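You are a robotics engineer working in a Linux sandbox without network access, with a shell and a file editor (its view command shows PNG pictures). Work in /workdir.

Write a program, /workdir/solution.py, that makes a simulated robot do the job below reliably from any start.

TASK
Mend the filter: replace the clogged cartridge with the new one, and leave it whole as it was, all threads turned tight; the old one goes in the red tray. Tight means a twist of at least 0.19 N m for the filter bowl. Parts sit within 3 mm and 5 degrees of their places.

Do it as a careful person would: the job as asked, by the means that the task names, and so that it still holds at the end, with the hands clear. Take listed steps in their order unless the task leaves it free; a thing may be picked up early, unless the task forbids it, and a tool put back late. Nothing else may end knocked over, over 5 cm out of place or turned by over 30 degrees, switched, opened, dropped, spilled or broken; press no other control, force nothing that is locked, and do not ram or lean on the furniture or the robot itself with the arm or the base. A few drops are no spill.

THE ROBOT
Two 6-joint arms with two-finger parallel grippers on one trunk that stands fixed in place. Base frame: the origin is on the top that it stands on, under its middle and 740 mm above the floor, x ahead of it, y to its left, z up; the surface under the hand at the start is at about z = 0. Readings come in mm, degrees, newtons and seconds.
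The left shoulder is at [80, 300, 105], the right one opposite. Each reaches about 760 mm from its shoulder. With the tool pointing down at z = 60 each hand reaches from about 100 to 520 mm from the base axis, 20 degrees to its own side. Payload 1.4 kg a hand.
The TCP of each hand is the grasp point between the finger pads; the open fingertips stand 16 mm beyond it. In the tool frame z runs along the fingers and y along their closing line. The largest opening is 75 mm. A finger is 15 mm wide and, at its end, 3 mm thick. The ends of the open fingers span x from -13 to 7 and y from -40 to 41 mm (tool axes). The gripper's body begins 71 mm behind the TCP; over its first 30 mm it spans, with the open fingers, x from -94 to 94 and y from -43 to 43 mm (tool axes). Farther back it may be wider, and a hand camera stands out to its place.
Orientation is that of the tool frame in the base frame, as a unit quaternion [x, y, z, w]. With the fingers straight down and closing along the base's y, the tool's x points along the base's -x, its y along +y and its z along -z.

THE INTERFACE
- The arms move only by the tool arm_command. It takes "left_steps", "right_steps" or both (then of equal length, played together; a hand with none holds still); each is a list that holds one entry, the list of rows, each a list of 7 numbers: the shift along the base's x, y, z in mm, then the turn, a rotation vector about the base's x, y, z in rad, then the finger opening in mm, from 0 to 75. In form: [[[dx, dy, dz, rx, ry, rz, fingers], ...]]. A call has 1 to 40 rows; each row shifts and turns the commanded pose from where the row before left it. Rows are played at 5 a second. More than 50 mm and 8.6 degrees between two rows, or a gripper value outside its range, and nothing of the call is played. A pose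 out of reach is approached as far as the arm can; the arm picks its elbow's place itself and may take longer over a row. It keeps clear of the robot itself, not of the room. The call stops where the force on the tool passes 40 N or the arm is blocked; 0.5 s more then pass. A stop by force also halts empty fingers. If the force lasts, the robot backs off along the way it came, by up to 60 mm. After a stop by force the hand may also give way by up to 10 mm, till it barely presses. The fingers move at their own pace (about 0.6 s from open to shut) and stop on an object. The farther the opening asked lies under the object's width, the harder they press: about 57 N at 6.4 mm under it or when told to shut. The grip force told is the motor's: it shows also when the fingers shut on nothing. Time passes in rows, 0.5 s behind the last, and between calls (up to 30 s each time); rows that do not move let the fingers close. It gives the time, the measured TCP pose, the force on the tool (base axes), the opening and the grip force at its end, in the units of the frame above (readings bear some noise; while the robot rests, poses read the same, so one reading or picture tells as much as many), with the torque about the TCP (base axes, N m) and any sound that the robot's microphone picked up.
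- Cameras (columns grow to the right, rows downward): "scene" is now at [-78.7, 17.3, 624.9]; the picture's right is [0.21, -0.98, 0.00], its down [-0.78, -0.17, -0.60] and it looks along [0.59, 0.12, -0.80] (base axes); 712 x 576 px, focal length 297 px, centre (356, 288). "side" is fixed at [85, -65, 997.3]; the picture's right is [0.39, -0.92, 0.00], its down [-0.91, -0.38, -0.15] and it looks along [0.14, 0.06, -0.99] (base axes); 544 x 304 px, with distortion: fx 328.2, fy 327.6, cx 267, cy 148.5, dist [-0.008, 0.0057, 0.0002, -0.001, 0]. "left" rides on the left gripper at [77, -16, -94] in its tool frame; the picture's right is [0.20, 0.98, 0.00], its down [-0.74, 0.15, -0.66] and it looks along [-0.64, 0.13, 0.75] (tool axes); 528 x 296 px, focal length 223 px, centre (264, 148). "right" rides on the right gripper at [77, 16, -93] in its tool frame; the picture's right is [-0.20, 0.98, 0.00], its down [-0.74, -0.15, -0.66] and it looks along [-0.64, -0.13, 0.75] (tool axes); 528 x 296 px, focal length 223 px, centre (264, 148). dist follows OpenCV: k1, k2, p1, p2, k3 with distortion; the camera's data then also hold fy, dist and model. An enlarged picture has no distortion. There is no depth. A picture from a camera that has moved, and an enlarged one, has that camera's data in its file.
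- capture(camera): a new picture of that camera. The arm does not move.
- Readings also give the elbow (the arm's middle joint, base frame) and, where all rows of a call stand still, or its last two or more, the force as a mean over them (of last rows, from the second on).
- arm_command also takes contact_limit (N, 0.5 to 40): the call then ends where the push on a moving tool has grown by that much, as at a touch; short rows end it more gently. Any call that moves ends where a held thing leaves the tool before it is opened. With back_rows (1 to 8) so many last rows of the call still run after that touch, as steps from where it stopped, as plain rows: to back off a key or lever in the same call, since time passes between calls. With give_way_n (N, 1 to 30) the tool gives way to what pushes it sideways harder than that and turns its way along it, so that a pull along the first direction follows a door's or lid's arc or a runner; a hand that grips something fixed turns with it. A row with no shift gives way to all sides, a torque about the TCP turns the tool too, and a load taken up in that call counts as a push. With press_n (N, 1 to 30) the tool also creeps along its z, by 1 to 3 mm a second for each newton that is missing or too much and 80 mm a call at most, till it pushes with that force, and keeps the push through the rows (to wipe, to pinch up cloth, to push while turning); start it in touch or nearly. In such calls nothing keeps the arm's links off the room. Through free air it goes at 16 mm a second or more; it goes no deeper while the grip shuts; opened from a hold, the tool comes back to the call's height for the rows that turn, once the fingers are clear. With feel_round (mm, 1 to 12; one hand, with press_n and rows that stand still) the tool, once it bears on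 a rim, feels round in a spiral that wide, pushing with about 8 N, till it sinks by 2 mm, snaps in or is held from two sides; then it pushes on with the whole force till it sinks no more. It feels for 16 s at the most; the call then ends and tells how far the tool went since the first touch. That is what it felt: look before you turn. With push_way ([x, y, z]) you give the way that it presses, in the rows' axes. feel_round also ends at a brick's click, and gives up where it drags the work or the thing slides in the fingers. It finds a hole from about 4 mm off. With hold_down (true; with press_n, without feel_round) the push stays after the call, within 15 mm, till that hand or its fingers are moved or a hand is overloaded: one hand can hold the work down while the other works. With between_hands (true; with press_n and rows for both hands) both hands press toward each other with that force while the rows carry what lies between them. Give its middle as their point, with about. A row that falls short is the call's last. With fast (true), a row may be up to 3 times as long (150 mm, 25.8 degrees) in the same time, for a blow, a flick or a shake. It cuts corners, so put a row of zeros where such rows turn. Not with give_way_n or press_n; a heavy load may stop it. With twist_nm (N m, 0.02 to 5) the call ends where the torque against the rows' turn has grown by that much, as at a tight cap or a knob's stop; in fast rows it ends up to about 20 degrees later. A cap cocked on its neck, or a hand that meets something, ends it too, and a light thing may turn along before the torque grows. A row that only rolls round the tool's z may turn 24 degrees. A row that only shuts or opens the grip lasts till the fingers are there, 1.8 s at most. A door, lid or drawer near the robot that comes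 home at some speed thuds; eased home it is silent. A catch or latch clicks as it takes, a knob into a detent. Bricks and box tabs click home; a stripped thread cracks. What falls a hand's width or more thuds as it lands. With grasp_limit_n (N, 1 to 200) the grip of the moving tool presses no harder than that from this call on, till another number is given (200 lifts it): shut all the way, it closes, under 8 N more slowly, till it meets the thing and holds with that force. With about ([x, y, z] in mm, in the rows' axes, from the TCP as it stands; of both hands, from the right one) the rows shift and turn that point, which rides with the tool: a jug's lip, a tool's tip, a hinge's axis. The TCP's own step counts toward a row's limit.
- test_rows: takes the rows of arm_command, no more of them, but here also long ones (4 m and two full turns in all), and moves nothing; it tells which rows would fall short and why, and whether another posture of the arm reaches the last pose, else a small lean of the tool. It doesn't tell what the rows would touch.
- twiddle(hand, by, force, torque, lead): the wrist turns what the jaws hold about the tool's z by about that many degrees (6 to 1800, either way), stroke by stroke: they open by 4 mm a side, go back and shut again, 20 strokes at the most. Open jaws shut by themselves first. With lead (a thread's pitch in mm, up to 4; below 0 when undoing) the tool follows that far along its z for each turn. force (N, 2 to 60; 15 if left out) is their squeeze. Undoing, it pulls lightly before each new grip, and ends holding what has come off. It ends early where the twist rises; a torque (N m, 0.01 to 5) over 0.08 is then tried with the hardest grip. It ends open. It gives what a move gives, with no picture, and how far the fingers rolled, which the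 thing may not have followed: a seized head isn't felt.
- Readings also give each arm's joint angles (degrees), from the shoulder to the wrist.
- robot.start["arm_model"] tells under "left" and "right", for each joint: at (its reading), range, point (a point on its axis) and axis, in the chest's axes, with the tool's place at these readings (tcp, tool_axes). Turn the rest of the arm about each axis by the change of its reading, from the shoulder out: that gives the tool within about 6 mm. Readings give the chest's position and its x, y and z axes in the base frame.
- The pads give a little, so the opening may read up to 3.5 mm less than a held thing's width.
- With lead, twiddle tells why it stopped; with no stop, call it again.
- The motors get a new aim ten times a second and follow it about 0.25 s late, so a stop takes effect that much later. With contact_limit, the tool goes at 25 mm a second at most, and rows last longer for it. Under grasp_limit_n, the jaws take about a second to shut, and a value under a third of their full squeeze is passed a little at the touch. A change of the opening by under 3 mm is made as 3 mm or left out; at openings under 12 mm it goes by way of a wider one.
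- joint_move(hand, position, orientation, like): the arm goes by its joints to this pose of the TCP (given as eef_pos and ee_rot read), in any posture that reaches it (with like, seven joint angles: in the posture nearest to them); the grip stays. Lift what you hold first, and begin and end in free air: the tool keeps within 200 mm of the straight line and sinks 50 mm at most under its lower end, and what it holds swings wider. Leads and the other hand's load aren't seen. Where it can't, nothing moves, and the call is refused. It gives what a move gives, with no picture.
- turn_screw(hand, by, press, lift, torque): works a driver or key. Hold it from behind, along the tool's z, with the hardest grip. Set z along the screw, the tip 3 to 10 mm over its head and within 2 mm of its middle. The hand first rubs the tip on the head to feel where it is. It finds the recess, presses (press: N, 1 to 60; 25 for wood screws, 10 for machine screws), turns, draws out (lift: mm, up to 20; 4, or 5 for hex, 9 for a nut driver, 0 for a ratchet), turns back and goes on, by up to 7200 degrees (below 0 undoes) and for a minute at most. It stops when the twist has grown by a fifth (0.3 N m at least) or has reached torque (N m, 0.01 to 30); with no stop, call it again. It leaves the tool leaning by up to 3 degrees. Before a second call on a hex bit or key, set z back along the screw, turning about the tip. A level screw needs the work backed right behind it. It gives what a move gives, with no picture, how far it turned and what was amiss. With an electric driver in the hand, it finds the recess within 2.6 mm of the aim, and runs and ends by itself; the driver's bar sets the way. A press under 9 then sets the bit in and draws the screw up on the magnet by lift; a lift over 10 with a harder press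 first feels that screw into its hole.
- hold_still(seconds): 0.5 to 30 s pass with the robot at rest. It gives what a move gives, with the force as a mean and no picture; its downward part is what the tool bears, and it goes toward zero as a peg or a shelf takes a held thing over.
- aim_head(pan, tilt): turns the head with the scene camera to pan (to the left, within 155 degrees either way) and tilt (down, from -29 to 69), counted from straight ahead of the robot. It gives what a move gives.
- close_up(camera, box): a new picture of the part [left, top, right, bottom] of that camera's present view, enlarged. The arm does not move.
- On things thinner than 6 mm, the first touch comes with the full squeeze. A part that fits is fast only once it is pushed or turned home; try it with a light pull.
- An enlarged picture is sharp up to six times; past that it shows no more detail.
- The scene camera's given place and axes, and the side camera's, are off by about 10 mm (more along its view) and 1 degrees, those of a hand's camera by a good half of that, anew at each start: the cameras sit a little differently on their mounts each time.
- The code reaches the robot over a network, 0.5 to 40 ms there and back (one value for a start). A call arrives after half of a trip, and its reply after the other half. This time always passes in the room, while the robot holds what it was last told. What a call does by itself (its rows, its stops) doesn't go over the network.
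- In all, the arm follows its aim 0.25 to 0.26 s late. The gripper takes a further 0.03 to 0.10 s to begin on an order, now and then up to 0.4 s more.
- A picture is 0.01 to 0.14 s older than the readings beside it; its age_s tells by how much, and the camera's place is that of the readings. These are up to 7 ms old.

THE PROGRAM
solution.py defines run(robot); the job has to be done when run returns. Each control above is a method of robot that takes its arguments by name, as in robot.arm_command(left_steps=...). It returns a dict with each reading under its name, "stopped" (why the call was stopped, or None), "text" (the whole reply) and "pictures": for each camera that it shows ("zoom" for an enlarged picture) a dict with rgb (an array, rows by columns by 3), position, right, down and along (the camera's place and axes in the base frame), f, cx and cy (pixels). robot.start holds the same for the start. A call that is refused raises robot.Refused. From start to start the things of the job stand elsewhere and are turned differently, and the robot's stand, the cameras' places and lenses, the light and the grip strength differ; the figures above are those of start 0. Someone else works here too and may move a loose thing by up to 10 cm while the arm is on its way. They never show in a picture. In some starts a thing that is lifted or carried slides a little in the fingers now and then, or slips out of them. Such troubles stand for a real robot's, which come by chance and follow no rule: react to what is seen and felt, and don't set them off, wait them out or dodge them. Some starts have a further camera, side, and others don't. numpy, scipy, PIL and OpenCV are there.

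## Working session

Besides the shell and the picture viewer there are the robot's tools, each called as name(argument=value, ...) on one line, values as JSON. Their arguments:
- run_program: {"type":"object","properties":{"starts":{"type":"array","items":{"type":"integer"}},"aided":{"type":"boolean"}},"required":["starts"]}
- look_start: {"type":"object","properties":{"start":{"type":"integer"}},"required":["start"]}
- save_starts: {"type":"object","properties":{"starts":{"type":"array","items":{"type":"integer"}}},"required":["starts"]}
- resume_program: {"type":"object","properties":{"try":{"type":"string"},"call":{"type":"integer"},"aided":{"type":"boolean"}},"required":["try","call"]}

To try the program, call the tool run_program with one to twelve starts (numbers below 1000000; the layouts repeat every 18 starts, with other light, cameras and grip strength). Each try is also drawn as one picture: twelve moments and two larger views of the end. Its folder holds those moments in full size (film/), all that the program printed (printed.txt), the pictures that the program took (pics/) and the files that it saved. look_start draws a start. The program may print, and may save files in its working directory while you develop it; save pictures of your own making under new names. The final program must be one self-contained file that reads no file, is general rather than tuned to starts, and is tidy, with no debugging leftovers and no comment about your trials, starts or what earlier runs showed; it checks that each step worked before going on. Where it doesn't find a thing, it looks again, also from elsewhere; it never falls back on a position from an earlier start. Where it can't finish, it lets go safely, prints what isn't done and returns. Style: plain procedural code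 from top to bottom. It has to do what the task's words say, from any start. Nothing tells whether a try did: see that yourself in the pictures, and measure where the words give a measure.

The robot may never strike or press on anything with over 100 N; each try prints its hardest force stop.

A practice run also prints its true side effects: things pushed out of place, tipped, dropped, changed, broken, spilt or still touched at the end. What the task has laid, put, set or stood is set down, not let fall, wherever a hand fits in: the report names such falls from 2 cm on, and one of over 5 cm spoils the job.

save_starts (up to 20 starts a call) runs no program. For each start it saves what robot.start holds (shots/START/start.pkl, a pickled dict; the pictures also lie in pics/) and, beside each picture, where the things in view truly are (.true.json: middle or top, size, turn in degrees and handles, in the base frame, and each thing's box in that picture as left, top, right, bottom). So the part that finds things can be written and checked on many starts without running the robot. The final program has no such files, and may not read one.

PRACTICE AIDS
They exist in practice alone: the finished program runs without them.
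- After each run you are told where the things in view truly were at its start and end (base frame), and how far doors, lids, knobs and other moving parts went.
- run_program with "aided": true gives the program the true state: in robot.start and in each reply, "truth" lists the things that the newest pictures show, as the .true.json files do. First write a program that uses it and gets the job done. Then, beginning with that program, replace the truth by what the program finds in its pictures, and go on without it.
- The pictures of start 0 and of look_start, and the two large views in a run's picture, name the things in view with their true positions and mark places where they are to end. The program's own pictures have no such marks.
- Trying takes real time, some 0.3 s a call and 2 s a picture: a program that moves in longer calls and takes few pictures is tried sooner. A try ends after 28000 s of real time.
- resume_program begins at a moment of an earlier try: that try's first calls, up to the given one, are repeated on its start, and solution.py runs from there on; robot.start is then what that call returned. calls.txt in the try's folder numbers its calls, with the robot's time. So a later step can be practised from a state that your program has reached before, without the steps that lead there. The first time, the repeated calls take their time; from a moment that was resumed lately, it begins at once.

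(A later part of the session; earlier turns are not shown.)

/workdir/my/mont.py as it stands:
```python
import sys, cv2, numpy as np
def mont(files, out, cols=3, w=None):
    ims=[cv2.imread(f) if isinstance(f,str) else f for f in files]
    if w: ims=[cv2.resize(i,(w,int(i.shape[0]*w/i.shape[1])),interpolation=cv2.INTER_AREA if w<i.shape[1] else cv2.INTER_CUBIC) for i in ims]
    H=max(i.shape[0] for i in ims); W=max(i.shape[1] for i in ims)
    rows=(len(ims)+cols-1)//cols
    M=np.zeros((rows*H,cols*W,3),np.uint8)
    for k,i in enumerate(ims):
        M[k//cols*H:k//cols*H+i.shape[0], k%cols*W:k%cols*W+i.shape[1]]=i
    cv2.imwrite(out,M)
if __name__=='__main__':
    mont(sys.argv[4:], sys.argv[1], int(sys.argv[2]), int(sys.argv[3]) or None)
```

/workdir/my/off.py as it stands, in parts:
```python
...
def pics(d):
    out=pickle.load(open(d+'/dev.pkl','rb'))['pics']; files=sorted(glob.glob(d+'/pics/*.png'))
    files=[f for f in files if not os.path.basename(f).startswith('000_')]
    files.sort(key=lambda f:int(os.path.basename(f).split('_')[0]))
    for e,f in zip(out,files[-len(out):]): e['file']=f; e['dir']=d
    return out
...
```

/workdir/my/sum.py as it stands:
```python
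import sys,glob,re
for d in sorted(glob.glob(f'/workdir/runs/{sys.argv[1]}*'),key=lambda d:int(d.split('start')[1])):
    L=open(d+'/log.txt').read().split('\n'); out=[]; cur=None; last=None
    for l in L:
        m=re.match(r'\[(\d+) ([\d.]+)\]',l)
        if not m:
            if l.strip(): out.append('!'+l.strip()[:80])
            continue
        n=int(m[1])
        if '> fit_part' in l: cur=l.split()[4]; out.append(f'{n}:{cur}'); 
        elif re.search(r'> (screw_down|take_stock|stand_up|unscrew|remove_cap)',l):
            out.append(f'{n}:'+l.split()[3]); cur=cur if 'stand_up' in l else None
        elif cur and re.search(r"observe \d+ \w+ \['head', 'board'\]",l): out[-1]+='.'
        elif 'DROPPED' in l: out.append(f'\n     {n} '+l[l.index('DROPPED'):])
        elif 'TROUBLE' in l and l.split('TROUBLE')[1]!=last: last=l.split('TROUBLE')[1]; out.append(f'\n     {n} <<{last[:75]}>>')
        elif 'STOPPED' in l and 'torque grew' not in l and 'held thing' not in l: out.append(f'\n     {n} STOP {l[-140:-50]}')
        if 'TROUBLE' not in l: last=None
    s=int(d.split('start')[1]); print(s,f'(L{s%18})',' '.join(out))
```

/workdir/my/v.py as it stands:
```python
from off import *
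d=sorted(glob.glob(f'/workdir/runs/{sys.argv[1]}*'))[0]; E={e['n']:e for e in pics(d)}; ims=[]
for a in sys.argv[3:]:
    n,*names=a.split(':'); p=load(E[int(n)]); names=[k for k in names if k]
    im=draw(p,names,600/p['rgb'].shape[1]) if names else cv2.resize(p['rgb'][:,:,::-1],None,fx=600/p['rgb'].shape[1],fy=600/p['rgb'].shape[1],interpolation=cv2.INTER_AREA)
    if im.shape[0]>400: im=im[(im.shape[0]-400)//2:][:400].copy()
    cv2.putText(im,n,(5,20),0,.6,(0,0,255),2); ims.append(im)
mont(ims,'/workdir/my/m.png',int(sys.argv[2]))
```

run_program(starts=[208,209,210,211,212,213,214,215,216,217,218,219], aided=true)

```text
start 208: the program ran to its end; ended at 551 s after 384 calls; force stops 0; side effects: none; picture: runs/041_start208/film.png
truly, at the start (base frame, mm): new cartridge middle [295.0, -272.0, 47.0], turned 99.0 degrees; centring cap middle [250.0, -100.0, 126.0], turned -90.0 degrees; filter bowl middle [250.0, -100.0, 98.0], turned -90.0 degrees; clogged cartridge middle [250.0, -100.0, 91.0], turned -90.0 degrees; scrap tray top [260.0, 105.0, 16.0], turned -90.0 degrees; yellow t-shirt middle [476.0, 356.0, 35.0], its own corners (two of the hem, then the upper outer ends) [[572.0, 370.0, 2.0], [485.0, 390.0, 2.0], [400.0, 423.0, 1.0], [515.0, 269.0, 1.0]], the middle of its top edge [390.0, 306.0, 9.0], 22% lying open; teal t-shirt middle [389.0, -508.0, 29.0], its own corners (two of the hem, then the upper outer ends) [[443.0, -492.0, 1.0], [431.0, -555.0, 1.0], [397.0, -608.0, 2.0], [344.0, -492.0, 1.0]], the middle of its top edge [394.0, -562.0, 27.0], 21% lying open; filter parts board middle [295.0, -100.0, 12.0], turned -90.0 degrees; red tray middle [260.0, 105.0, 27.0], turned -90.0 degrees; filter leaflet middle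 [565.0, -94.0, 133.0], turned -92.0 degrees; filter head middle [250.0, -100.0, 42.0], turned -90.0 degrees
truly, at the end (base frame, mm): new cartridge middle [250.0, -100.0, 91.0], turned 141.0 degrees; centring cap middle [249.0, -101.0, 126.0], turned -89.0 degrees; filter bowl middle [250.0, -100.0, 98.0], turned -48.0 degrees; clogged cartridge middle [267.0, 112.0, 32.0], turned 44.0 degrees; scrap tray top [260.0, 106.0, 16.0], turned -90.0 degrees; yellow t-shirt middle [476.0, 356.0, 35.0], its own corners (two of the hem, then the upper outer ends) [[572.0, 370.0, 2.0], [485.0, 390.0, 2.0], [400.0, 423.0, 1.0], [515.0, 269.0, 1.0]], the middle of its top edge [390.0, 306.0, 9.0], 22% lying open; teal t-shirt middle [389.0, -508.0, 29.0], its own corners (two of the hem, then the upper outer ends) [[443.0, -492.0, 1.0], [431.0, -555.0, 1.0], [397.0, -608.0, 2.0], [344.0, -492.0, 1.0]], the middle of its top edge [394.0, -562.0, 27.0], 21% lying open; red tray middle [260.0, 106.0, 27.0], turned -90.0 degrees; filter head middle [250.0, -100.0, 42.0], turned -90.0 degrees; filter parts board middle [295.0, -100.0, 12.0], turned -90.0 degrees; filter leaflet middle [565.0, -94.0, 133.0], turned -92.0 degrees
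stopped in row 16 (right hand): the held thing left the tool; the commanded pose is now the measured one
the bowl slipped out of the fingers
the held thing left the tool (practice)
The filter is mended.

start 209: the program ran to its end; ended at 1392 s after 717 calls; force stops 0; side effects: none; picture: runs/041_start209/film.png
truly, at the start (base frame, mm): new cartridge middle [387.0, -163.0, 47.0], turned 82.0 degrees; centring cap middle [300.0, 0.0, 126.0], turned -90.0 degrees; filter bowl middle [300.0, 0.0, 98.0], turned -90.0 degrees; clogged cartridge middle [300.0, 0.0, 91.0], turned -90.0 degrees; scrap tray top [310.0, 205.0, 16.0], turned -90.0 degrees; teal t-shirt middle [439.0, -408.0, 29.0], its own corners (two of the hem, then the upper outer ends) [[493.0, -392.0, 1.0], [481.0, -455.0, 1.0], [447.0, -508.0, 2.0], [394.0, -392.0, 1.0]], the middle of its top edge [444.0, -462.0, 27.0], 21% lying open; red tray middle [310.0, 205.0, 27.0], turned -90.0 degrees; yellow t-shirt middle [526.0, 456.0, 35.0], its own corners (two of the hem, then the upper outer ends) [[622.0, 470.0, 2.0], [535.0, 490.0, 2.0], [450.0, 523.0, 1.0], [565.0, 369.0, 1.0]], the middle of its top edge [440.0, 406.0, 9.0], 22% lying open; filter parts board middle [345.0, 0.0, 12.0], turned -90.0 degrees; filter head middle [300.0, 0.0, 42.0], turned -90.0 degrees; filter leaflet middle [620.0, -7.0, 133.0], turned -92.0 degrees
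truly, at the end (base frame, mm): new cartridge middle [301.0, 1.0, 91.0], turned 61.0 degrees; centring cap middle [301.0, 2.0, 126.0], turned -85.0 degrees; filter bowl middle [40.0, -89.0, 28.0], turned 128.0 degrees; clogged cartridge middle [308.0, 206.0, 51.0], turned 126.0 degrees; scrap tray top [310.0, 205.0, 16.0], turned -90.0 degrees; teal t-shirt middle [439.0, -408.0, 29.0], its own corners (two of the hem, then the upper outer ends) [[493.0, -392.0, 1.0], [481.0, -455.0, 1.0], [447.0, -508.0, 2.0], [394.0, -392.0, 1.0]], the middle of its top edge [444.0, -462.0, 27.0], 21% lying open; red tray middle [310.0, 205.0, 27.0], turned -90.0 degrees; yellow t-shirt middle [526.0, 456.0, 35.0], its own corners (two of the hem, then the upper outer ends) [[622.0, 470.0, 2.0], [535.0, 490.0, 2.0], [450.0, 523.0, 1.0], [565.0, 369.0, 1.0]], the middle of its top edge [440.0, 406.0, 9.0], 22% lying open; filter head middle [301.0, 0.0, 42.0], turned -90.0 degrees; filter parts board middle [345.0, 0.0, 12.0], turned -90.0 degrees; filter leaflet middle [622.0, -7.0, 133.0], turned -92.0 degrees
the held thing left the tool (practice)
the bowl was not found
the bowl was not found
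the bowl was not found
the bowl was not found
the bowl is not where it was
the bowl was not found
the bowl was not found
the bowl was not found
the bowl was not found
the bowl is out of reach
the bowl is out of reach
the bowl is out of reach
the bowl is out of reach
the bowl is out of reach
the bowl is out of reach
the bowl was not found
the bowl is not where it was
Not done: the bowl screwed tight

start 210: the program ran to its end; ended at 532 s after 361 calls; force stops 0; side effects: none; picture: runs/041_start210/film.png
truly, at the start (base frame, mm): new cartridge middle [218.0, -180.0, 47.0], turned -71.0 degrees; centring cap middle [300.0, 0.0, 126.0], turned -90.0 degrees; filter bowl middle [300.0, 0.0, 98.0], turned -90.0 degrees; clogged cartridge middle [300.0, 0.0, 91.0], turned -90.0 degrees; scrap tray top [310.0, 205.0, 16.0], turned -90.0 degrees; teal t-shirt middle [439.0, -408.0, 29.0], its own corners (two of the hem, then the upper outer ends) [[493.0, -392.0, 1.0], [481.0, -455.0, 1.0], [447.0, -508.0, 2.0], [394.0, -392.0, 1.0]], the middle of its top edge [444.0, -462.0, 27.0], 21% lying open; red tray middle [310.0, 205.0, 27.0], turned -90.0 degrees; yellow t-shirt middle [526.0, 456.0, 35.0], its own corners (two of the hem, then the upper outer ends) [[622.0, 470.0, 2.0], [535.0, 490.0, 2.0], [450.0, 523.0, 1.0], [565.0, 369.0, 1.0]], the middle of its top edge [440.0, 406.0, 9.0], 22% lying open; filter parts board middle [345.0, 0.0, 12.0], turned -90.0 degrees; filter head middle [300.0, 0.0, 42.0], turned -90.0 degrees; filter leaflet middle [621.0, -19.0, 133.0], turned -93.0 degrees
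truly, at the end (base frame, mm): new cartridge middle [300.0, 0.0, 91.0], turned -57.0 degrees; centring cap middle [300.0, -1.0, 126.0], turned -87.0 degrees; filter bowl middle [300.0, 0.0, 98.0], turned -69.0 degrees; clogged cartridge middle [309.0, 205.0, 51.0], turned 131.0 degrees; scrap tray top [310.0, 205.0, 16.0], turned -90.0 degrees; red tray middle [310.0, 205.0, 27.0], turned -90.0 degrees; teal t-shirt middle [439.0, -408.0, 29.0], its own corners (two of the hem, then the upper outer ends) [[493.0, -392.0, 1.0], [481.0, -455.0, 1.0], [447.0, -508.0, 2.0], [394.0, -392.0, 1.0]], the middle of its top edge [444.0, -462.0, 27.0], 21% lying open; yellow t-shirt middle [526.0, 456.0, 35.0], its own corners (two of the hem, then the upper outer ends) [[622.0, 470.0, 2.0], [535.0, 490.0, 2.0], [450.0, 523.0, 1.0], [565.0, 369.0, 1.0]], the middle of its top edge [440.0, 406.0, 9.0], 22% lying open; filter head middle [300.0, 0.0, 42.0], turned -90.0 degrees; filter parts board middle [345.0, 0.0, 12.0], turned -90.0 degrees
the held thing left the tool (practice)
The filter is mended.

start 211: the program ran to its end; ended at 547 s after 434 calls; force stops 0; side effects: none; picture: runs/041_start211/film.png
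truly, at the start (base frame, mm): new cartridge middle [150.0, -200.0, 16.0], turned 85.0 degrees; centring cap middle [300.0, -50.0, 126.0], turned -90.0 degrees; filter bowl middle [300.0, -50.0, 98.0], turned -90.0 degrees; clogged cartridge middle [300.0, -50.0, 91.0], turned -90.0 degrees; scrap tray top [310.0, 155.0, 16.0], turned -90.0 degrees; yellow t-shirt middle [526.0, 406.0, 35.0], its own corners (two of the hem, then the upper outer ends) [[622.0, 420.0, 2.0], [535.0, 440.0, 2.0], [450.0, 473.0, 1.0], [565.0, 319.0, 1.0]], the middle of its top edge [440.0, 356.0, 9.0], 22% lying open; red tray middle [310.0, 155.0, 27.0], turned -90.0 degrees; teal t-shirt middle [439.0, -458.0, 29.0], its own corners (two of the hem, then the upper outer ends) [[493.0, -442.0, 1.0], [481.0, -505.0, 1.0], [447.0, -558.0, 2.0], [394.0, -442.0, 1.0]], the middle of its top edge [444.0, -512.0, 27.0], 21% lying open; filter parts board middle [345.0, -50.0, 12.0], turned -90.0 degrees; filter head middle [300.0, -50.0, 42.0], turned -90.0 degrees; filter leaflet middle [623.0, -50.0, 133.0], turned -92.0 degrees
truly, at the end (base frame, mm): new cartridge middle [150.0, -200.0, 16.0], turned 85.0 degrees; centring cap middle [300.0, -16.0, 83.0], turned -115.0 degrees; filter bowl middle [378.0, -215.0, 53.0], turned -88.0 degrees; clogged cartridge middle [320.0, -1.0, 58.0], turned -115.0 degrees; scrap tray top [310.0, 155.0, 16.0], turned -90.0 degrees; filter head middle [301.0, -50.0, 42.0], turned -90.0 degrees; filter parts board middle [345.0, -50.0, 12.0], turned -90.0 degrees; red tray middle [310.0, 155.0, 27.0], turned -90.0 degrees; yellow t-shirt middle [526.0, 406.0, 35.0], its own corners (two of the hem, then the upper outer ends) [[622.0, 420.0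, 2.0], [535.0, 440.0, 2.0], [450.0, 473.0, 1.0], [565.0, 319.0, 1.0]], the middle of its top edge [440.0, 356.0, 9.0], 22% lying open; filter leaflet middle [623.0, -50.0, 133.0], turned -92.0 degrees; teal t-shirt middle [439.0, -458.0, 29.0], its own corners (two of the hem, then the upper outer ends) [[493.0, -442.0, 1.0], [481.0, -505.0, 1.0], [447.0, -558.0, 2.0], [394.0, -442.0, 1.0]], the middle of its top edge [444.0, -512.0, 27.0], 21% lying open
the held thing left the tool (practice)
the old cartridge was not found
the old cartridge was not found
the old cartridge was not found
the old cartridge was not found
the old cartridge was not found
the old cartridge was not found
the old cartridge was not found
the old cartridge was not found
the old cartridge was not found
the old cartridge was not found
the old cartridge was not found
the old cartridge was not found
the old cartridge was not found
the old cartridge was not found
the old cartridge was not found
the old cartridge was not found
the old cartridge was not found
Not done: the old cartridge in the tray, the new cartridge in its place, the cap on it, the bowl screwed tight

start 212: the program ran to its end; ended at 3028 s after 2553 calls; force stops 0; side effects: none; picture: runs/041_start212/film.png
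truly, at the start (base frame, mm): new cartridge middle [242.0, -97.0, 47.0], turned -29.0 degrees; centring cap middle [300.0, 50.0, 126.0], turned -90.0 degrees; filter bowl middle [300.0, 50.0, 98.0], turned -90.0 degrees; clogged cartridge middle [300.0, 50.0, 91.0], turned -90.0 degrees; scrap tray top [310.0, 255.0, 16.0], turned -90.0 degrees; teal t-shirt middle [439.0, -358.0, 29.0], its own corners (two of the hem, then the upper outer ends) [[493.0, -342.0, 1.0], [481.0, -405.0, 1.0], [447.0, -458.0, 2.0], [394.0, -342.0, 1.0]], the middle of its top edge [444.0, -412.0, 27.0], 21% lying open; red tray middle [310.0, 255.0, 27.0], turned -90.0 degrees; yellow t-shirt middle [526.0, 506.0, 35.0], its own corners (two of the hem, then the upper outer ends) [[622.0, 520.0, 2.0], [535.0, 540.0, 2.0], [450.0, 573.0, 1.0], [565.0, 419.0, 1.0]], the middle of its top edge [440.0, 456.0, 9.0], 22% lying open; filter parts board middle [345.0, 50.0, 12.0], turned -90.0 degrees; filter head middle [300.0, 50.0, 42.0], turned -90.0 degrees; filter leaflet middle [626.0, 70.0, 133.0], turned -92.0 degrees
truly, at the end (base frame, mm): new cartridge middle [303.0, 54.0, 91.0], turned -30.0 degrees; centring cap middle [379.0, -97.0, 20.0], turned -174.0 degrees; filter bowl middle [330.0, -188.0, 53.0], turned -96.0 degrees; clogged cartridge middle [311.0, 257.0, 51.0], turned 139.0 degrees; scrap tray top [313.0, 258.0, 16.0], turned -90.0 degrees; filter parts board middle [347.0, 53.0, 12.0], turned -90.0 degrees; filter head middle [303.0, 54.0, 42.0], turned -90.0 degrees; red tray middle [313.0, 258.0, 27.0], turned -90.0 degrees; teal t-shirt middle [439.0, -358.0, 29.0], its own corners (two of the hem, then the upper outer ends) [[493.0, -342.0, 1.0], [481.0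, -405.0, 1.0], [447.0, -458.0, 2.0], [394.0, -342.0, 1.0]], the middle of its top edge [444.0, -412.0, 27.0], 21% lying open; filter leaflet middle [626.0, 70.0, 133.0], turned -92.0 degrees; yellow t-shirt middle [526.0, 506.0, 35.0], its own corners (two of the hem, then the upper outer ends) [[622.0, 520.0, 2.0], [535.0, 540.0, 2.0], [450.0, 573.0, 1.0], [565.0, 419.0, 1.0]], the middle of its top edge [440.0, 456.0, 9.0], 22% lying open
the held thing left the tool (practice)
the cap does not go in
the cap does not go in
the cap does not go in
the cap does not go in
the cap does not go in
the cap does not go in
the cap does not go in
the cap does not go in
the cap does not go in
the cap does not go in
the cap does not go in
the cap does not go in
the cap does not go in
the cap does not go in
the cap does not go in
the cap does not go in
the cap does not go in
Not done: the cap on it, the bowl screwed tight

start 213: the program ran to its end; ended at 802 s after 588 calls; force stops 0; side effects: none; picture: runs/041_start213/film.png
truly, at the start (base frame, mm): new cartridge middle [390.0, -94.0, 47.0], turned 124.0 degrees; centring cap middle [300.0, -100.0, 126.0], turned -90.0 degrees; filter bowl middle [300.0, -100.0, 98.0], turned -90.0 degrees; clogged cartridge middle [300.0, -100.0, 91.0], turned -90.0 degrees; scrap tray top [310.0, 105.0, 16.0], turned -90.0 degrees; yellow t-shirt middle [526.0, 356.0, 35.0], its own corners (two of the hem, then the upper outer ends) [[622.0, 370.0, 2.0], [535.0, 390.0, 2.0], [450.0, 423.0, 1.0], [565.0, 269.0, 1.0]], the middle of its top edge [440.0, 306.0, 9.0], 22% lying open; red tray middle [310.0, 105.0, 27.0], turned -90.0 degrees; filter parts board middle [345.0, -100.0, 12.0], turned -90.0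 degrees; teal t-shirt middle [439.0, -508.0, 29.0], its own corners (two of the hem, then the upper outer ends) [[493.0, -492.0, 1.0], [481.0, -555.0, 1.0], [447.0, -608.0, 2.0], [394.0, -492.0, 1.0]], the middle of its top edge [444.0, -562.0, 27.0], 21% lying open; filter head middle [300.0, -100.0, 42.0], turned -90.0 degrees; filter leaflet middle [612.0, -104.0, 133.0], turned -89.0 degrees
truly, at the end (base frame, mm): new cartridge middle [301.0, -98.0, 91.0], turned 28.0 degrees; centring cap middle [302.0, -98.0, 126.0], turned 136.0 degrees; filter bowl middle [300.0, -99.0, 98.0], turned 179.0 degrees; clogged cartridge middle [307.0, 106.0, 51.0], turned 87.0 degrees; scrap tray top [310.0, 105.0, 16.0], turned -90.0 degrees; teal t-shirt middle [439.0, -508.0, 29.0], its own corners (two of the hem, then the upper outer ends) [[493.0, -492.0, 1.0], [481.0, -555.0, 1.0], [447.0, -608.0, 2.0], [394.0, -492.0, 1.0]], the middle of its top edge [444.0, -562.0, 27.0], 21% lying open; yellow t-shirt middle [526.0, 356.0, 35.0], its own corners (two of the hem, then the upper outer ends) [[622.0, 370.0, 2.0], [535.0, 390.0, 2.0], [450.0, 423.0, 1.0], [565.0, 269.0, 1.0]], the middle of its top edge [440.0, 306.0, 9.0], 22% lying open; red tray middle [310.0, 105.0, 27.0], turned -90.0 degrees; filter head middle [300.0, -99.0, 42.0], turned -90.0 degrees; filter parts board middle [345.0, -100.0, 12.0], turned -90.0 degrees; filter leaflet middle [615.0, -103.0, 133.0], turned -89.0 degrees
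the new cartridge is not where it was
the new cartridge is not where it was
the new cartridge is not where it was
the new cartridge is not where it was
the new cartridge is not where it was
the new cartridge is not where it was
the new cartridge is not where it was
the new cartridge is not where it was
the new cartridge is not where it was
the new cartridge is not where it was
the new cartridge is not where it was
the new cartridge is not where it was
the held thing left the tool (practice)
The filter is mended.

start 214: the program ran to its end; ended at 646 s after 465 calls; force stops 0; side effects: none; picture: runs/041_start214/film.png
truly, at the start (base frame, mm): new cartridge middle [321.0, -231.0, 47.0], turned -40.0 degrees; centring cap middle [250.0, -100.0, 126.0], turned -90.0 degrees; filter bowl middle [250.0, -100.0, 98.0], turned -90.0 degrees; clogged cartridge middle [250.0, -100.0, 91.0], turned -90.0 degrees; scrap tray top [260.0, 105.0, 16.0], turned -90.0 degrees; yellow t-shirt middle [476.0, 356.0, 35.0], its own corners (two of the hem, then the upper outer ends) [[572.0, 370.0, 2.0], [485.0, 390.0, 2.0], [400.0, 423.0, 1.0], [515.0, 269.0, 1.0]], the middle of its top edge [390.0, 306.0, 9.0], 22% lying open; teal t-shirt middle [389.0, -508.0, 29.0], its own corners (two of the hem, then the upper outer ends) [[443.0, -492.0, 1.0], [431.0, -555.0, 1.0], [397.0, -608.0, 2.0], [344.0, -492.0, 1.0]], the middle of its top edge [394.0, -562.0, 27.0], 21% lying open; filter parts board middle [295.0, -100.0, 12.0], turned -90.0 degrees; red tray middle [260.0, 105.0, 27.0], turned -90.0 degrees; filter head middle [250.0, -100.0, 42.0], turned -90.0 degrees; filter leaflet middle [582.0, -94.0, 133.0], turned -91.0 degrees
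truly, at the end (base frame, mm): new cartridge middle [249.0, -100.0, 91.0], turned 120.0 degrees; centring cap middle [250.0, -100.0, 126.0], turned -118.0 degrees; filter bowl middle [250.0, -100.0, 98.0], turned -57.0 degrees; clogged cartridge middle [258.0, 108.0, 51.0], turned 107.0 degrees; scrap tray top [260.0, 105.0, 16.0], turned -90.0 degrees; yellow t-shirt middle [476.0, 356.0, 35.0], its own corners (two of the hem, then the upper outer ends) [[572.0, 370.0, 2.0], [485.0, 390.0, 2.0], [400.0, 423.0, 1.0], [515.0, 269.0, 1.0]], the middle of its top edge [390.0, 306.0, 9.0], 22% lying open; teal t-shirt middle [389.0, -508.0, 29.0], its own corners (two of the hem, then the upper outer ends) [[443.0, -492.0, 1.0], [431.0, -555.0, 1.0], [397.0, -608.0, 2.0], [344.0, -492.0, 1.0]], the middle of its top edge [394.0, -562.0, 27.0], 21% lying open; red tray middle [260.0, 105.0, 27.0], turned -90.0 degrees; filter head middle [250.0, -100.0, 42.0], turned -90.0 degrees; filter parts board middle [295.0, -100.0, 12.0], turned -90.0 degrees; filter leaflet middle [582.0, -94.0, 133.0], turned -91.0 degrees
the held thing left the tool (practice)
out of reach
out of reach
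out of reach
The filter is mended.

start 215: the program ran to its end; ended at 589 s after 431 calls; force stops 0; side effects: none; picture: runs/041_start215/film.png
truly, at the start (base frame, mm): new cartridge middle [220.0, -152.0, 47.0], turned 103.0 degrees; centring cap middle [250.0, 0.0, 126.0], turned -90.0 degrees; filter bowl middle [250.0, 0.0, 98.0], turned -90.0 degrees; clogged cartridge middle [250.0, 0.0, 91.0], turned -90.0 degrees; scrap tray top [260.0, 205.0, 16.0], turned -90.0 degrees; teal t-shirt middle [389.0, -408.0, 29.0], its own corners (two of the hem, then the upper outer ends) [[443.0, -392.0, 1.0], [431.0, -455.0, 1.0], [397.0, -508.0, 2.0], [344.0, -392.0, 1.0]], the middle of its top edge [394.0, -462.0, 27.0], 21% lying open; red tray middle [260.0, 205.0, 27.0], turned -90.0 degrees; yellow t-shirt middle [476.0, 456.0, 35.0], its own corners (two of the hem, then the upper outer ends) [[572.0, 470.0, 2.0], [485.0, 490.0, 2.0], [400.0, 523.0, 1.0], [515.0, 369.0, 1.0]], the middle of its top edge [390.0, 406.0, 9.0], 22% lying open; filter leaflet middle [562.0, -17.0, 133.0], turned -86.0 degrees; filter parts board middle [295.0, 0.0, 12.0], turned -90.0 degrees; filter head middle [250.0, 0.0, 42.0], turned -90.0 degrees
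truly, at the end (base frame, mm): new cartridge middle [250.0, -1.0, 91.0], turned 117.0 degrees; centring cap middle [250.0, -1.0, 126.0], turned -78.0 degrees; filter bowl middle [250.0, 0.0, 98.0], turned -67.0 degrees; clogged cartridge middle [260.0, 205.0, 51.0], turned 127.0 degrees; scrap tray top [260.0, 205.0, 16.0], turned -90.0 degrees; teal t-shirt middle [389.0, -408.0, 29.0], its own corners (two of the hem, then the upper outer ends) [[443.0, -392.0, 1.0], [431.0, -455.0, 1.0], [397.0, -508.0, 2.0], [344.0, -392.0, 1.0]], the middle of its top edge [394.0, -462.0, 27.0], 21% lying open; red tray middle [260.0, 205.0, 27.0], turned -90.0 degrees; yellow t-shirt middle [476.0, 456.0, 35.0], its own corners (two of the hem, then the upper outer ends) [[572.0, 470.0, 2.0], [485.0, 490.0, 2.0], [400.0, 523.0, 1.0], [515.0, 369.0, 1.0]], the middle of its top edge [390.0, 406.0, 9.0], 22% lying open; filter head middle [250.0, 0.0, 42.0], turned -90.0 degrees; filter parts board middle [295.0, 0.0, 12.0], turned -90.0 degrees
stopped in row 28 (right hand): the held thing left the tool; the commanded pose is now the measured one
the held thing left the tool (practice)
The filter is mended.

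start 216: the program ran to its end; ended at 589 s after 417 calls; force stops 0; side effects: none; picture: runs/041_start216/film.png
truly, at the start (base frame, mm): new cartridge middle [211.0, -148.0, 47.0], turned 58.0 degrees; centring cap middle [250.0, 0.0, 126.0], turned -90.0 degrees; filter bowl middle [250.0, 0.0, 98.0], turned -90.0 degrees; clogged cartridge middle [250.0, 0.0, 91.0], turned -90.0 degrees; scrap tray top [260.0, 205.0, 16.0], turned -90.0 degrees; teal t-shirt middle [389.0, -408.0, 29.0], its own corners (two of the hem, then the upper outer ends) [[443.0, -392.0, 1.0], [431.0, -455.0, 1.0], [397.0, -508.0, 2.0], [344.0, -392.0, 1.0]], the middle of its top edge [394.0, -462.0, 27.0], 21% lying open; red tray middle [260.0, 205.0, 27.0], turned -90.0 degrees; yellow t-shirt middle [476.0, 456.0, 35.0], its own corners (two of the hem, then the upper outer ends) [[572.0, 470.0, 2.0], [485.0, 490.0, 2.0], [400.0, 523.0, 1.0], [515.0, 369.0, 1.0]], the middle of its top edge [390.0, 406.0, 9.0], 22% lying open; filter leaflet middle [567.0, 15.0, 133.0], turned -89.0 degrees; filter parts board middle [295.0, 0.0, 12.0], turned -90.0 degrees; filter head middle [250.0, 0.0, 42.0], turned -90.0 degrees
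truly, at the end (base frame, mm): new cartridge middle [250.0, 1.0, 91.0], turned 71.0 degrees; centring cap middle [250.0, 1.0, 126.0], turned 139.0 degrees; filter bowl middle [250.0, 1.0, 98.0], turned -57.0 degrees; clogged cartridge middle [262.0, 209.0, 32.0], turned 63.0 degrees; scrap tray top [260.0, 207.0, 16.0], turned -90.0 degrees; teal t-shirt middle [389.0, -408.0, 29.0], its own corners (two of the hem, then the upper outer ends) [[443.0, -392.0, 1.0], [431.0, -455.0, 1.0], [397.0, -508.0, 2.0], [344.0, -392.0, 1.0]], the middle of its top edge [394.0, -462.0, 27.0], 21% lying open; red tray middle [260.0, 207.0, 27.0], turned -90.0 degrees; yellow t-shirt middle [476.0, 456.0, 35.0], its own corners (two of the hem, then the upper outer ends) [[572.0, 470.0, 2.0], [485.0, 490.0, 2.0], [400.0, 523.0, 1.0], [515.0, 369.0, 1.0]], the middle of its top edge [390.0, 406.0, 9.0], 22% lying open; filter head middle [250.0, 1.0, 42.0], turned -90.0 degrees; filter parts board middle [295.0, 0.0, 12.0], turned -90.0 degrees
the held thing left the tool (practice)
The filter is mended.

start 217: the program ran to its end; ended at 520 s after 359 calls; force stops 0; side effects: none; picture: runs/041_start217/film.png
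truly, at the start (base frame, mm): new cartridge middle [303.0, -250.0, 47.0], turned -54.0 degrees; centring cap middle [300.0, 0.0, 126.0], turned -90.0 degrees; filter bowl middle [300.0, 0.0, 98.0], turned -90.0 degrees; clogged cartridge middle [300.0, 0.0, 91.0], turned -90.0 degrees; scrap tray top [310.0, 205.0, 16.0], turned -90.0 degrees; teal t-shirt middle [439.0, -408.0, 29.0], its own corners (two of the hem, then the upper outer ends) [[493.0, -392.0, 1.0], [481.0, -455.0, 1.0], [447.0, -508.0, 2.0], [394.0, -392.0, 1.0]], the middle of its top edge [444.0, -462.0, 27.0], 21% lying open; red tray middle [310.0, 205.0, 27.0], turned -90.0 degrees; yellow t-shirt middle [526.0, 456.0, 35.0], its own corners (two of the hem, then the upper outer ends) [[622.0, 470.0, 2.0], [535.0, 490.0, 2.0], [450.0, 523.0, 1.0], [565.0, 369.0, 1.0]], the middle of its top edge [440.0, 406.0, 9.0], 22% lying open; filter parts board middle [345.0, 0.0, 12.0], turned -90.0 degrees; filter head middle [300.0, 0.0, 42.0], turned -90.0 degrees; filter leaflet middle [620.0, 16.0, 133.0], turned -87.0 degrees
truly, at the end (base frame, mm): new cartridge middle [300.0, -1.0, 91.0], turned -16.0 degrees; centring cap middle [299.0, -1.0, 126.0], turned -103.0 degrees; filter bowl middle [300.0, 0.0, 98.0], turned -67.0 degrees; clogged cartridge middle [310.0, 205.0, 51.0], turned 130.0 degrees; scrap tray top [310.0, 205.0, 16.0], turned -90.0 degrees; red tray middle [310.0, 205.0, 27.0], turned -90.0 degrees; teal t-shirt middle [439.0, -408.0, 29.0], its own corners (two of the hem, then the upper outer ends) [[493.0, -392.0, 1.0], [481.0, -455.0, 1.0], [447.0, -508.0, 2.0], [394.0, -392.0, 1.0]], the middle of its top edge [444.0, -462.0, 27.0], 21% lying open; yellow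 t-shirt middle [526.0, 456.0, 35.0], its own corners (two of the hem, then the upper outer ends) [[622.0, 470.0, 2.0], [535.0, 490.0, 2.0], [450.0, 523.0, 1.0], [565.0, 369.0, 1.0]], the middle of its top edge [440.0, 406.0, 9.0], 22% lying open; filter head middle [300.0, 0.0, 42.0], turned -90.0 degrees; filter parts board middle [345.0, 0.0, 12.0], turned -90.0 degrees
the held thing left the tool (practice)
The filter is mended.

start 218: the program ran to its end; ended at 677 s after 482 calls; force stops 0; side effects: none; picture: runs/041_start218/film.png
truly, at the start (base frame, mm): new cartridge middle [328.0, -241.0, 47.0], turned -56.0 degrees; centring cap middle [300.0, -50.0, 126.0], turned -90.0 degrees; filter bowl middle [300.0, -50.0, 98.0], turned -90.0 degrees; clogged cartridge middle [300.0, -50.0, 91.0], turned -90.0 degrees; scrap tray top [310.0, 155.0, 16.0], turned -90.0 degrees; yellow t-shirt middle [526.0, 406.0, 35.0], its own corners (two of the hem, then the upper outer ends) [[622.0, 420.0, 2.0], [535.0, 440.0, 2.0], [450.0, 473.0, 1.0], [565.0, 319.0, 1.0]], the middle of its top edge [440.0, 356.0, 9.0], 22% lying open; red tray middle [310.0, 155.0, 27.0], turned -90.0 degrees; teal t-shirt middle [439.0, -458.0, 29.0], its own corners (two of the hem, then the upper outer ends) [[493.0, -442.0, 1.0], [481.0, -505.0, 1.0], [447.0, -558.0, 2.0], [394.0, -442.0, 1.0]], the middle of its top edge [444.0, -512.0, 27.0], 21% lying open; filter parts board middle [345.0, -50.0, 12.0], turned -90.0 degrees; filter head middle [300.0, -50.0, 42.0], turned -90.0 degrees; filter leaflet middle [608.0, -49.0, 133.0], turned -85.0 degrees
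truly, at the end (base frame, mm): new cartridge middle [300.0, -50.0, 91.0], turned -23.0 degrees; centring cap middle [300.0, -51.0, 126.0], turned -91.0 degrees; filter bowl middle [300.0, -50.0, 98.0], turned 55.0 degrees; clogged cartridge middle [309.0, 155.0, 51.0], turned 89.0 degrees; scrap tray top [310.0, 155.0, 16.0], turned -90.0 degrees; teal t-shirt middle [439.0, -458.0, 29.0], its own corners (two of the hem, then the upper outer ends) [[493.0, -442.0, 1.0], [481.0, -505.0, 1.0], [447.0, -558.0, 2.0], [394.0, -442.0, 1.0]], the middle of its top edge [444.0, -512.0, 27.0], 21% lying open; red tray middle [310.0, 155.0, 27.0], turned -90.0 degrees; yellow t-shirt middle [526.0, 406.0, 35.0], its own corners (two of the hem, then the upper outer ends) [[622.0, 420.0, 2.0], [535.0, 440.0, 2.0], [450.0, 473.0, 1.0], [565.0, 319.0, 1.0]], the middle of its top edge [440.0, 356.0, 9.0], 22% lying open; filter head middle [300.0, -50.0, 42.0], turned -90.0 degrees; filter parts board middle [345.0, -50.0, 12.0], turned -90.0 degrees
the held thing left the tool (practice)
The filter is mended.

start 219: the program ran to its end; ended at 637 s after 441 calls; force stops 0; side effects: none; picture: runs/041_start219/film.png
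truly, at the start (base frame, mm): new cartridge middle [155.0, -82.0, 15.0], turned 83.0 degrees; centring cap middle [300.0, 0.0, 126.0], turned -90.0 degrees; filter bowl middle [300.0, 0.0, 98.0], turned -90.0 degrees; clogged cartridge middle [300.0, 0.0, 91.0], turned -90.0 degrees; scrap tray top [310.0, 205.0, 16.0], turned -90.0 degrees; teal t-shirt middle [439.0, -408.0, 29.0], its own corners (two of the hem, then the upper outer ends) [[493.0, -392.0, 1.0], [481.0, -455.0, 1.0], [447.0, -508.0, 2.0], [394.0, -392.0, 1.0]], the middle of its top edge [444.0, -462.0, 27.0], 21% lying open; red tray middle [310.0, 205.0, 27.0], turned -90.0 degrees; yellow t-shirt middle [526.0, 456.0, 35.0], its own corners (two of the hem, then the upper outer ends) [[622.0, 470.0, 2.0], [535.0, 490.0, 2.0], [450.0, 523.0, 1.0], [565.0, 369.0, 1.0]], the middle of its top edge [440.0, 406.0, 9.0], 22% lying open; filter parts board middle [345.0, 0.0, 12.0], turned -90.0 degrees; filter head middle [300.0, 0.0, 42.0], turned -90.0 degrees; filter leaflet middle [612.0, 9.0, 133.0], turned -87.0 degrees
truly, at the end (base frame, mm): new cartridge middle [301.0, -1.0, 91.0], turned -85.0 degrees; centring cap middle [300.0, -2.0, 126.0], turned -87.0 degrees; filter bowl middle [301.0, -1.0, 98.0], turned -66.0 degrees; clogged cartridge middle [311.0, 206.0, 51.0], turned 130.0 degrees; scrap tray top [310.0, 205.0, 16.0], turned -90.0 degrees; red tray middle [310.0, 205.0, 27.0], turned -90.0 degrees; teal t-shirt middle [439.0, -408.0, 29.0], its own corners (two of the hem, then the upper outer ends) [[493.0, -392.0, 1.0], [481.0, -455.0, 1.0], [447.0, -508.0, 2.0], [394.0, -392.0, 1.0]], the middle of its top edge [444.0, -462.0, 27.0], 21% lying open; yellow t-shirt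 middle [526.0, 456.0, 35.0], its own corners (two of the hem, then the upper outer ends) [[622.0, 470.0, 2.0], [535.0, 490.0, 2.0], [450.0, 523.0, 1.0], [565.0, 369.0, 1.0]], the middle of its top edge [440.0, 406.0, 9.0], 22% lying open; filter head middle [301.0, -1.0, 42.0], turned -90.0 degrees; filter parts board middle [345.0, 0.0, 12.0], turned -90.0 degrees
the held thing left the tool (practice)
the other hand does not see the new cartridge
The filter is mended.
```

```bash
cd /workdir; python3 my/sum.py 041 | cut -c1-260 | awk '/^[0-9]/{c=0} {c++; if(c<=6) print}'; grep -n "new'\]\|> pick new\|TROUBLE" runs/041_start213/log.txt | cut -c1-200 | sed -E 's/\[-?[0-9. -]+\] \[-?[0-9. -]+\] new/new/' | head -22
```

```text
208 (L10) 27:unscrew 
     112 << stopped in row 16 (right hand): the held thing left the tool; the commande>> 112:take_stock 
     115 << the bowl slipped out of the fingers>> 115:take_stock 130:remove_cap 
     165 DROPPED ['old'] carry 3 share 0.39 
     166 << the held thing left the tool (practice)>> 166:take_stock 217:new 217:stand_up... 246:cap 246:stand_up.... 290:bowl 290:stand_up... 318:screw_down 380:take_stock
209 (L11) 27:unscrew 125:remove_cap 187:new 187:stand_up. 
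     202 DROPPED ['new'] carry 5 share 0.81 
     203 << the held thing left the tool (practice)>> 203:take_stock 
     224 << the bowl was not found>> 224:take_stock 
     244 << the bowl was not found>> 244:take_stock 
     262 << the bowl was not found>> 262:take_stock 
210 (L12) 27:unscrew 
     118 DROPPED ['bowl'] carry 1 share 0.43 
     119 << the held thing left the tool (practice)>> 119:take_stock 134:remove_cap 196:new 196:stand_up... 222:cap 222:stand_up... 260:bowl 260:stand_up... 291:screw_down 357:take_stock
211 (L13) 27:unscrew 128:remove_cap 
     141 DROPPED ['cap', 'old'] carry 2 share 0.19 
     142 << the held thing left the tool (practice)>> 142:take_stock 
     161 << the old cartridge was not found>> 161:take_stock 
     178 << the old cartridge was not found>> 178:take_stock 
     195 << the old cartridge was not found>> 195:take_stock 
212 (L14) 27:unscrew 117:remove_cap 
     170 DROPPED ['cap'] carry 4 share 0.65 
     171 << the held thing left the tool (practice)>> 171:take_stock 183:new 183:stand_up... 213:cap 213:stand_up......... 
     315 << the cap does not go in>> 315:take_stock 339:cap 339:stand_up......... 
     468 << the cap does not go in>> 468:take_stock 492:cap 492:stand_up......... 
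     597 << the cap does not go in>> 597:take_stock 621:cap 621:stand_up......... 
213 (L15) 28:unscrew 126:remove_cap 187:new 187:stand_up.. 
     196 << the new cartridge is not where it was>> 196:take_stock 204:new 204:stand_up.. 
     212 << the new cartridge is not where it was>> 212:take_stock 220:new 220:stand_up.. 
     228 << the new cartridge is not where it was>> 228:take_stock 236:new 236:stand_up. 
     240 << the new cartridge is not where it was>> 240:take_stock 248:new 248:stand_up.. 
     256 << the new cartridge is not where it was>> 256:take_stock 264:new 264:stand_up. 
214 (L16) 27:unscrew 126:remove_cap 189:new 189:stand_up. 
     203 DROPPED ['new'] carry 5 share 0.66 
     204 << the held thing left the tool (practice)>> 204:take_stock 216:new 216:stand_up...... 291:cap 291:stand_up... 328:bowl 328:stand_up. 
     342 << out of reach>> 342:take_stock 
     344 << out of reach>> 344:take_stock 
     346 << out of reach>> 346:take_stock 369:bowl 369:stand_up... 399:screw_down 461:take_stock
215 (L17) 27:unscrew 121:remove_cap 
     172 << stopped in row 28 (right hand): the held thing left the tool; the commande>> 172:take_stock 184:new 184:stand_up... 216:cap 216:stand_up. 
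     228 DROPPED ['cap'] carry 6 share 0.21 
     229 << the held thing left the tool (practice)>> 229:take_stock 245:cap 245:stand_up........ 330:bowl 330:stand_up... 358:screw_down 427:take_stock
216 (L0) 27:unscrew 131:remove_cap 
     145 DROPPED ['cap', 'old'] carry 2 share 0.77 
     146 << the held thing left the tool (practice)>> 146:take_stock 157:remove_cap 217:new 217:stand_up... 248:cap 248:stand_up...... 316:bowl 316:stand_up... 346:screw_down 413:take_stock
217 (L1) 27:unscrew 128:remove_cap 
     180 DROPPED ['cap'] carry 4 share 0.85 
     181 << the held thing left the tool (practice)>> 181:take_stock 193:new 193:stand_up... 219:cap 219:stand_up... 257:bowl 257:stand_up... 291:screw_down 355:take_stock
218 (L2) 33:unscrew 125:remove_cap 191:new 191:stand_up... 220:cap 220:stand_up........ 310:bowl 310:stand_up. 
     322 DROPPED ['bowl'] carry 7 share 0.76 
     323 << the held thing left the tool (practice)>> 323:take_stock 337:bowl 337:stand_up...... 411:screw_down 478:take_stock
219 (L3) 27:unscrew 
     108 DROPPED ['bowl'] carry 1 share 0.53 
     109 << the held thing left the tool (practice)>> 109:take_stock 124:remove_cap 185:new 185:stand_up. 
     208 << the other hand does not see the new cartridge>> 208:take_stock 230:new 230:stand_up...... 298:cap 298:stand_up... 339:bowl 339:stand_up... 370:screw_down 437:take_stock
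43:[27 34.0]    observe 27 scene ['new'] share 0.09 new: est [ 179.3 -124.6   35. ] tilt 0.0 ERR [  89.3 -130.6  -12. ] true tilt 0
44:[27 34.0]    observe 27 scene ['new'] share 0.27 new: est [ 224.3 -124.6   16. ] tilt 90.0 ERR [ 134.3 -130.6  -31. ] true tilt 0
45:[27 34.0]    observe 27 scene ['new'] share 0.27 new: est [ 224.3 -134.6   16. ] tilt 90.0 ERR [ 134.3 -140.6  -31. ] true tilt 0
46:[27 34.0]    observe 27 scene ['new'] share 0.37 new: est [ 224.2 -114.6   16. ] tilt 90.0 ERR [ 134.2 -120.6  -31. ] true tilt 0
47:[27 34.0]    observe 27 scene ['new'] share 0.29 new: est [ 211.9 -120.3   28. ] tilt 90.0 ERR [ 121.9 -126.3  -19. ] true tilt 0
48:[27 34.0]    observe 27 scene ['new'] share 0.28 new: est [ 206.1 -118.2   33.6] tilt 79.6 ERR [ 116.1 -124.2  -13.4] true tilt 0
49:[27 34.0]    observe 27 scene ['new'] share 0.34 new: est [ 206.1 -118.2   33.6] tilt 101.9 ERR [ 116.1 -124.2  -13.4] true tilt 0
50:[27 34.0]    observe 27 scene ['new'] share 0.29 new: est [ 197.5 -115.1   42. ] tilt 68.8 ERR [ 107.5 -121.1   -5. ] true tilt 0
51:[27 34.0]    observe 27 scene ['new'] share 0.25 new: est [ 197.5 -115.1   42. ] tilt 117.4 ERR [ 107.5 -121.1   -5. ] true tilt 0
52:[27 34.0]    observe 27 scene ['new'] share 0.28 new: est [ 212.  -130.1   28. ] tilt 90.0 ERR [ 122.  -136.1  -19. ] true tilt 0
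53:[27 34.0]    observe 27 scene ['new'] share 0.27 new: est [ 206.2 -127.9   33.6] tilt 79.7 ERR [ 116.2 -133.9  -13.4] true tilt 0
54:[27 34.0]    observe 27 scene ['new'] share 0.26 new: est [ 206.2 -127.9   33.6] tilt 101.9 ERR [ 116.2 -133.9  -13.4] true tilt 0
55:[27 34.0]    observe 27 scene ['new'] share 0.23 new: est [ 197.5 -124.7   42. ] tilt 68.9 ERR [ 107.5 -130.7   -5. ] true tilt 0
56:[27 34.0]    observe 27 scene ['new'] share 0.27 new: est [ 197.5 -124.7   42. ] tilt 117.6 ERR [ 107.5 -130.7   -5. ] true tilt 0
57:[27 34.0]    observe 27 scene ['new'] share 0.37 new: est [ 211.9 -110.5   28. ] tilt 90.0 ERR [ 121.9 -116.5  -19. ] true tilt 0
58:[27 34.0]    observe 27 scene ['new'] share 0.32 new: est [ 206.1 -108.5   33.6] tilt 79.6 ERR [ 116.1 -114.5  -13.4] true tilt 0
59:[27 34.0]    observe 27 scene ['new'] share 0.46 new: est [ 206.1 -108.5   33.6] tilt 101.9 ERR [ 116.1 -114.5  -13.4] true tilt 0
60:[27 34.0]    observe 27 scene ['new'] share 0.29 new: est [ 197.4 -105.6   42. ] tilt 68.7 ERR [ 107.4 -111.6   -5. ] true tilt 0
61:[27 34.0]    observe 27 scene ['new'] share 0.29 new: est [ 197.4 -105.6   42. ] tilt 117.2 ERR [ 107.4 -111.6   -5. ] true tilt 0
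62:[28 34.0]    observe 28 scene ['new'] share 0.15 new: est [224.3 190.4  35. ] tilt 0.0 ERR [134.3 184.4 -12. ] true tilt 0
63:[28 34.0]    observe 28 scene ['new'] share 0.45 new: est [224.3 170.4  16. ] tilt 90.0 ERR [134.3 164.4 -31. ] true tilt 0
64:[28 34.0]    observe 28 scene ['new'] share 0.45 new: est [224.4 160.4  16. ] tilt 90.0 ERR [134.4 154.4 -31. ] true tilt 0
```

```bash
cd /workdir/my; python3 - <<'E'
from off import *
P=pics('/workdir/runs/041_start213')
for e in P:
    if 22<e['n']<30 or 186<e['n']<205: print(e['n'],e['pic']['camera'],e['stack'][-2:])
E
python3 v.py 041_start213 3 24 25 26 27 28 29:new 2>&1 | tail -2; grep -n "^\[2[3-6] .*new" ../runs/041_start213/log.txt | cut -c1-200 | sed -E 's/\[-?[0-9. -]+\] \[-?[0-9. -]+\] new/new/' | awk '{print $4, $8, $11,$12,$13,$14,$15,$16}' | sort -k2 -r | head
```

```text
23 right camera ['look_from', 'look']
25 scene ['search', 'find_tray']
26 scene ['search', 'find_part']
27 scene ['find_part', 'look_at']
28 scene ['find_part', 'look_at']
187 right camera ['set_down', 'look_at']
191 left camera ['pick', 'look']
192 left camera ['pick', 'look_at']
195 left camera ['pick', 'look']
196 left camera ['pick', 'look_at']
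199 scene ['work', 'take_stock']
200 scene ['search', 'find_tray']
201 scene ['take_stock', 'look_at']
202 scene ['take_stock', 'look_at']
203 scene ['take_stock', 'look_at']
204 scene ['take_stock', 'look_at']
                                  ~^^^^^^^^
KeyError: 24
search       
```

```bash
cd /workdir/my; python3 v.py 041_start213 3 26 27 28 192:new 204:new 199; grep "^\[\(28\|192\|196\|204\) .*new" ../runs/041_start213/log.txt | sed -E 's/\[-?[0-9. -]+\] \[-?[0-9. -]+\] new/new/' | grep "share 0.[5-9]" | cut -c1-150 | head
```

```text
[28 34.0]    observe 28 scene ['new'] share 0.50 new: est [205.3 167.7  35.6] tilt 84.3 ERR [115.3 161.7 -11.4] true tilt 0
[28 34.0]    observe 28 scene ['new'] share 0.50 new: est [212. 159.  28.] tilt 90.0 ERR [122. 153. -19.] true tilt 0
[28 34.0]    observe 28 scene ['new'] share 0.55 new: est [203.9 167.2  37. ] tilt 84.6 ERR [113.9 161.2 -10. ] true tilt 0
[28 34.0]    observe 28 scene ['new'] share 0.51 new: est [213.5 168.3  27.3] tilt 87.8 ERR [123.5 162.3 -19.7] true tilt 0
[28 34.0]    observe 28 scene ['new'] share 0.51 new: est [206.5 167.9  34.3] tilt 84.3 ERR [116.5 161.9 -12.7] true tilt 0
[204 278.9]   observe 204 scene ['new'] share 0.51 new: est [213.9 168.9  26.1] tilt 87.0 ERR [124.9 162.9 -20.9] true tilt 0
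```

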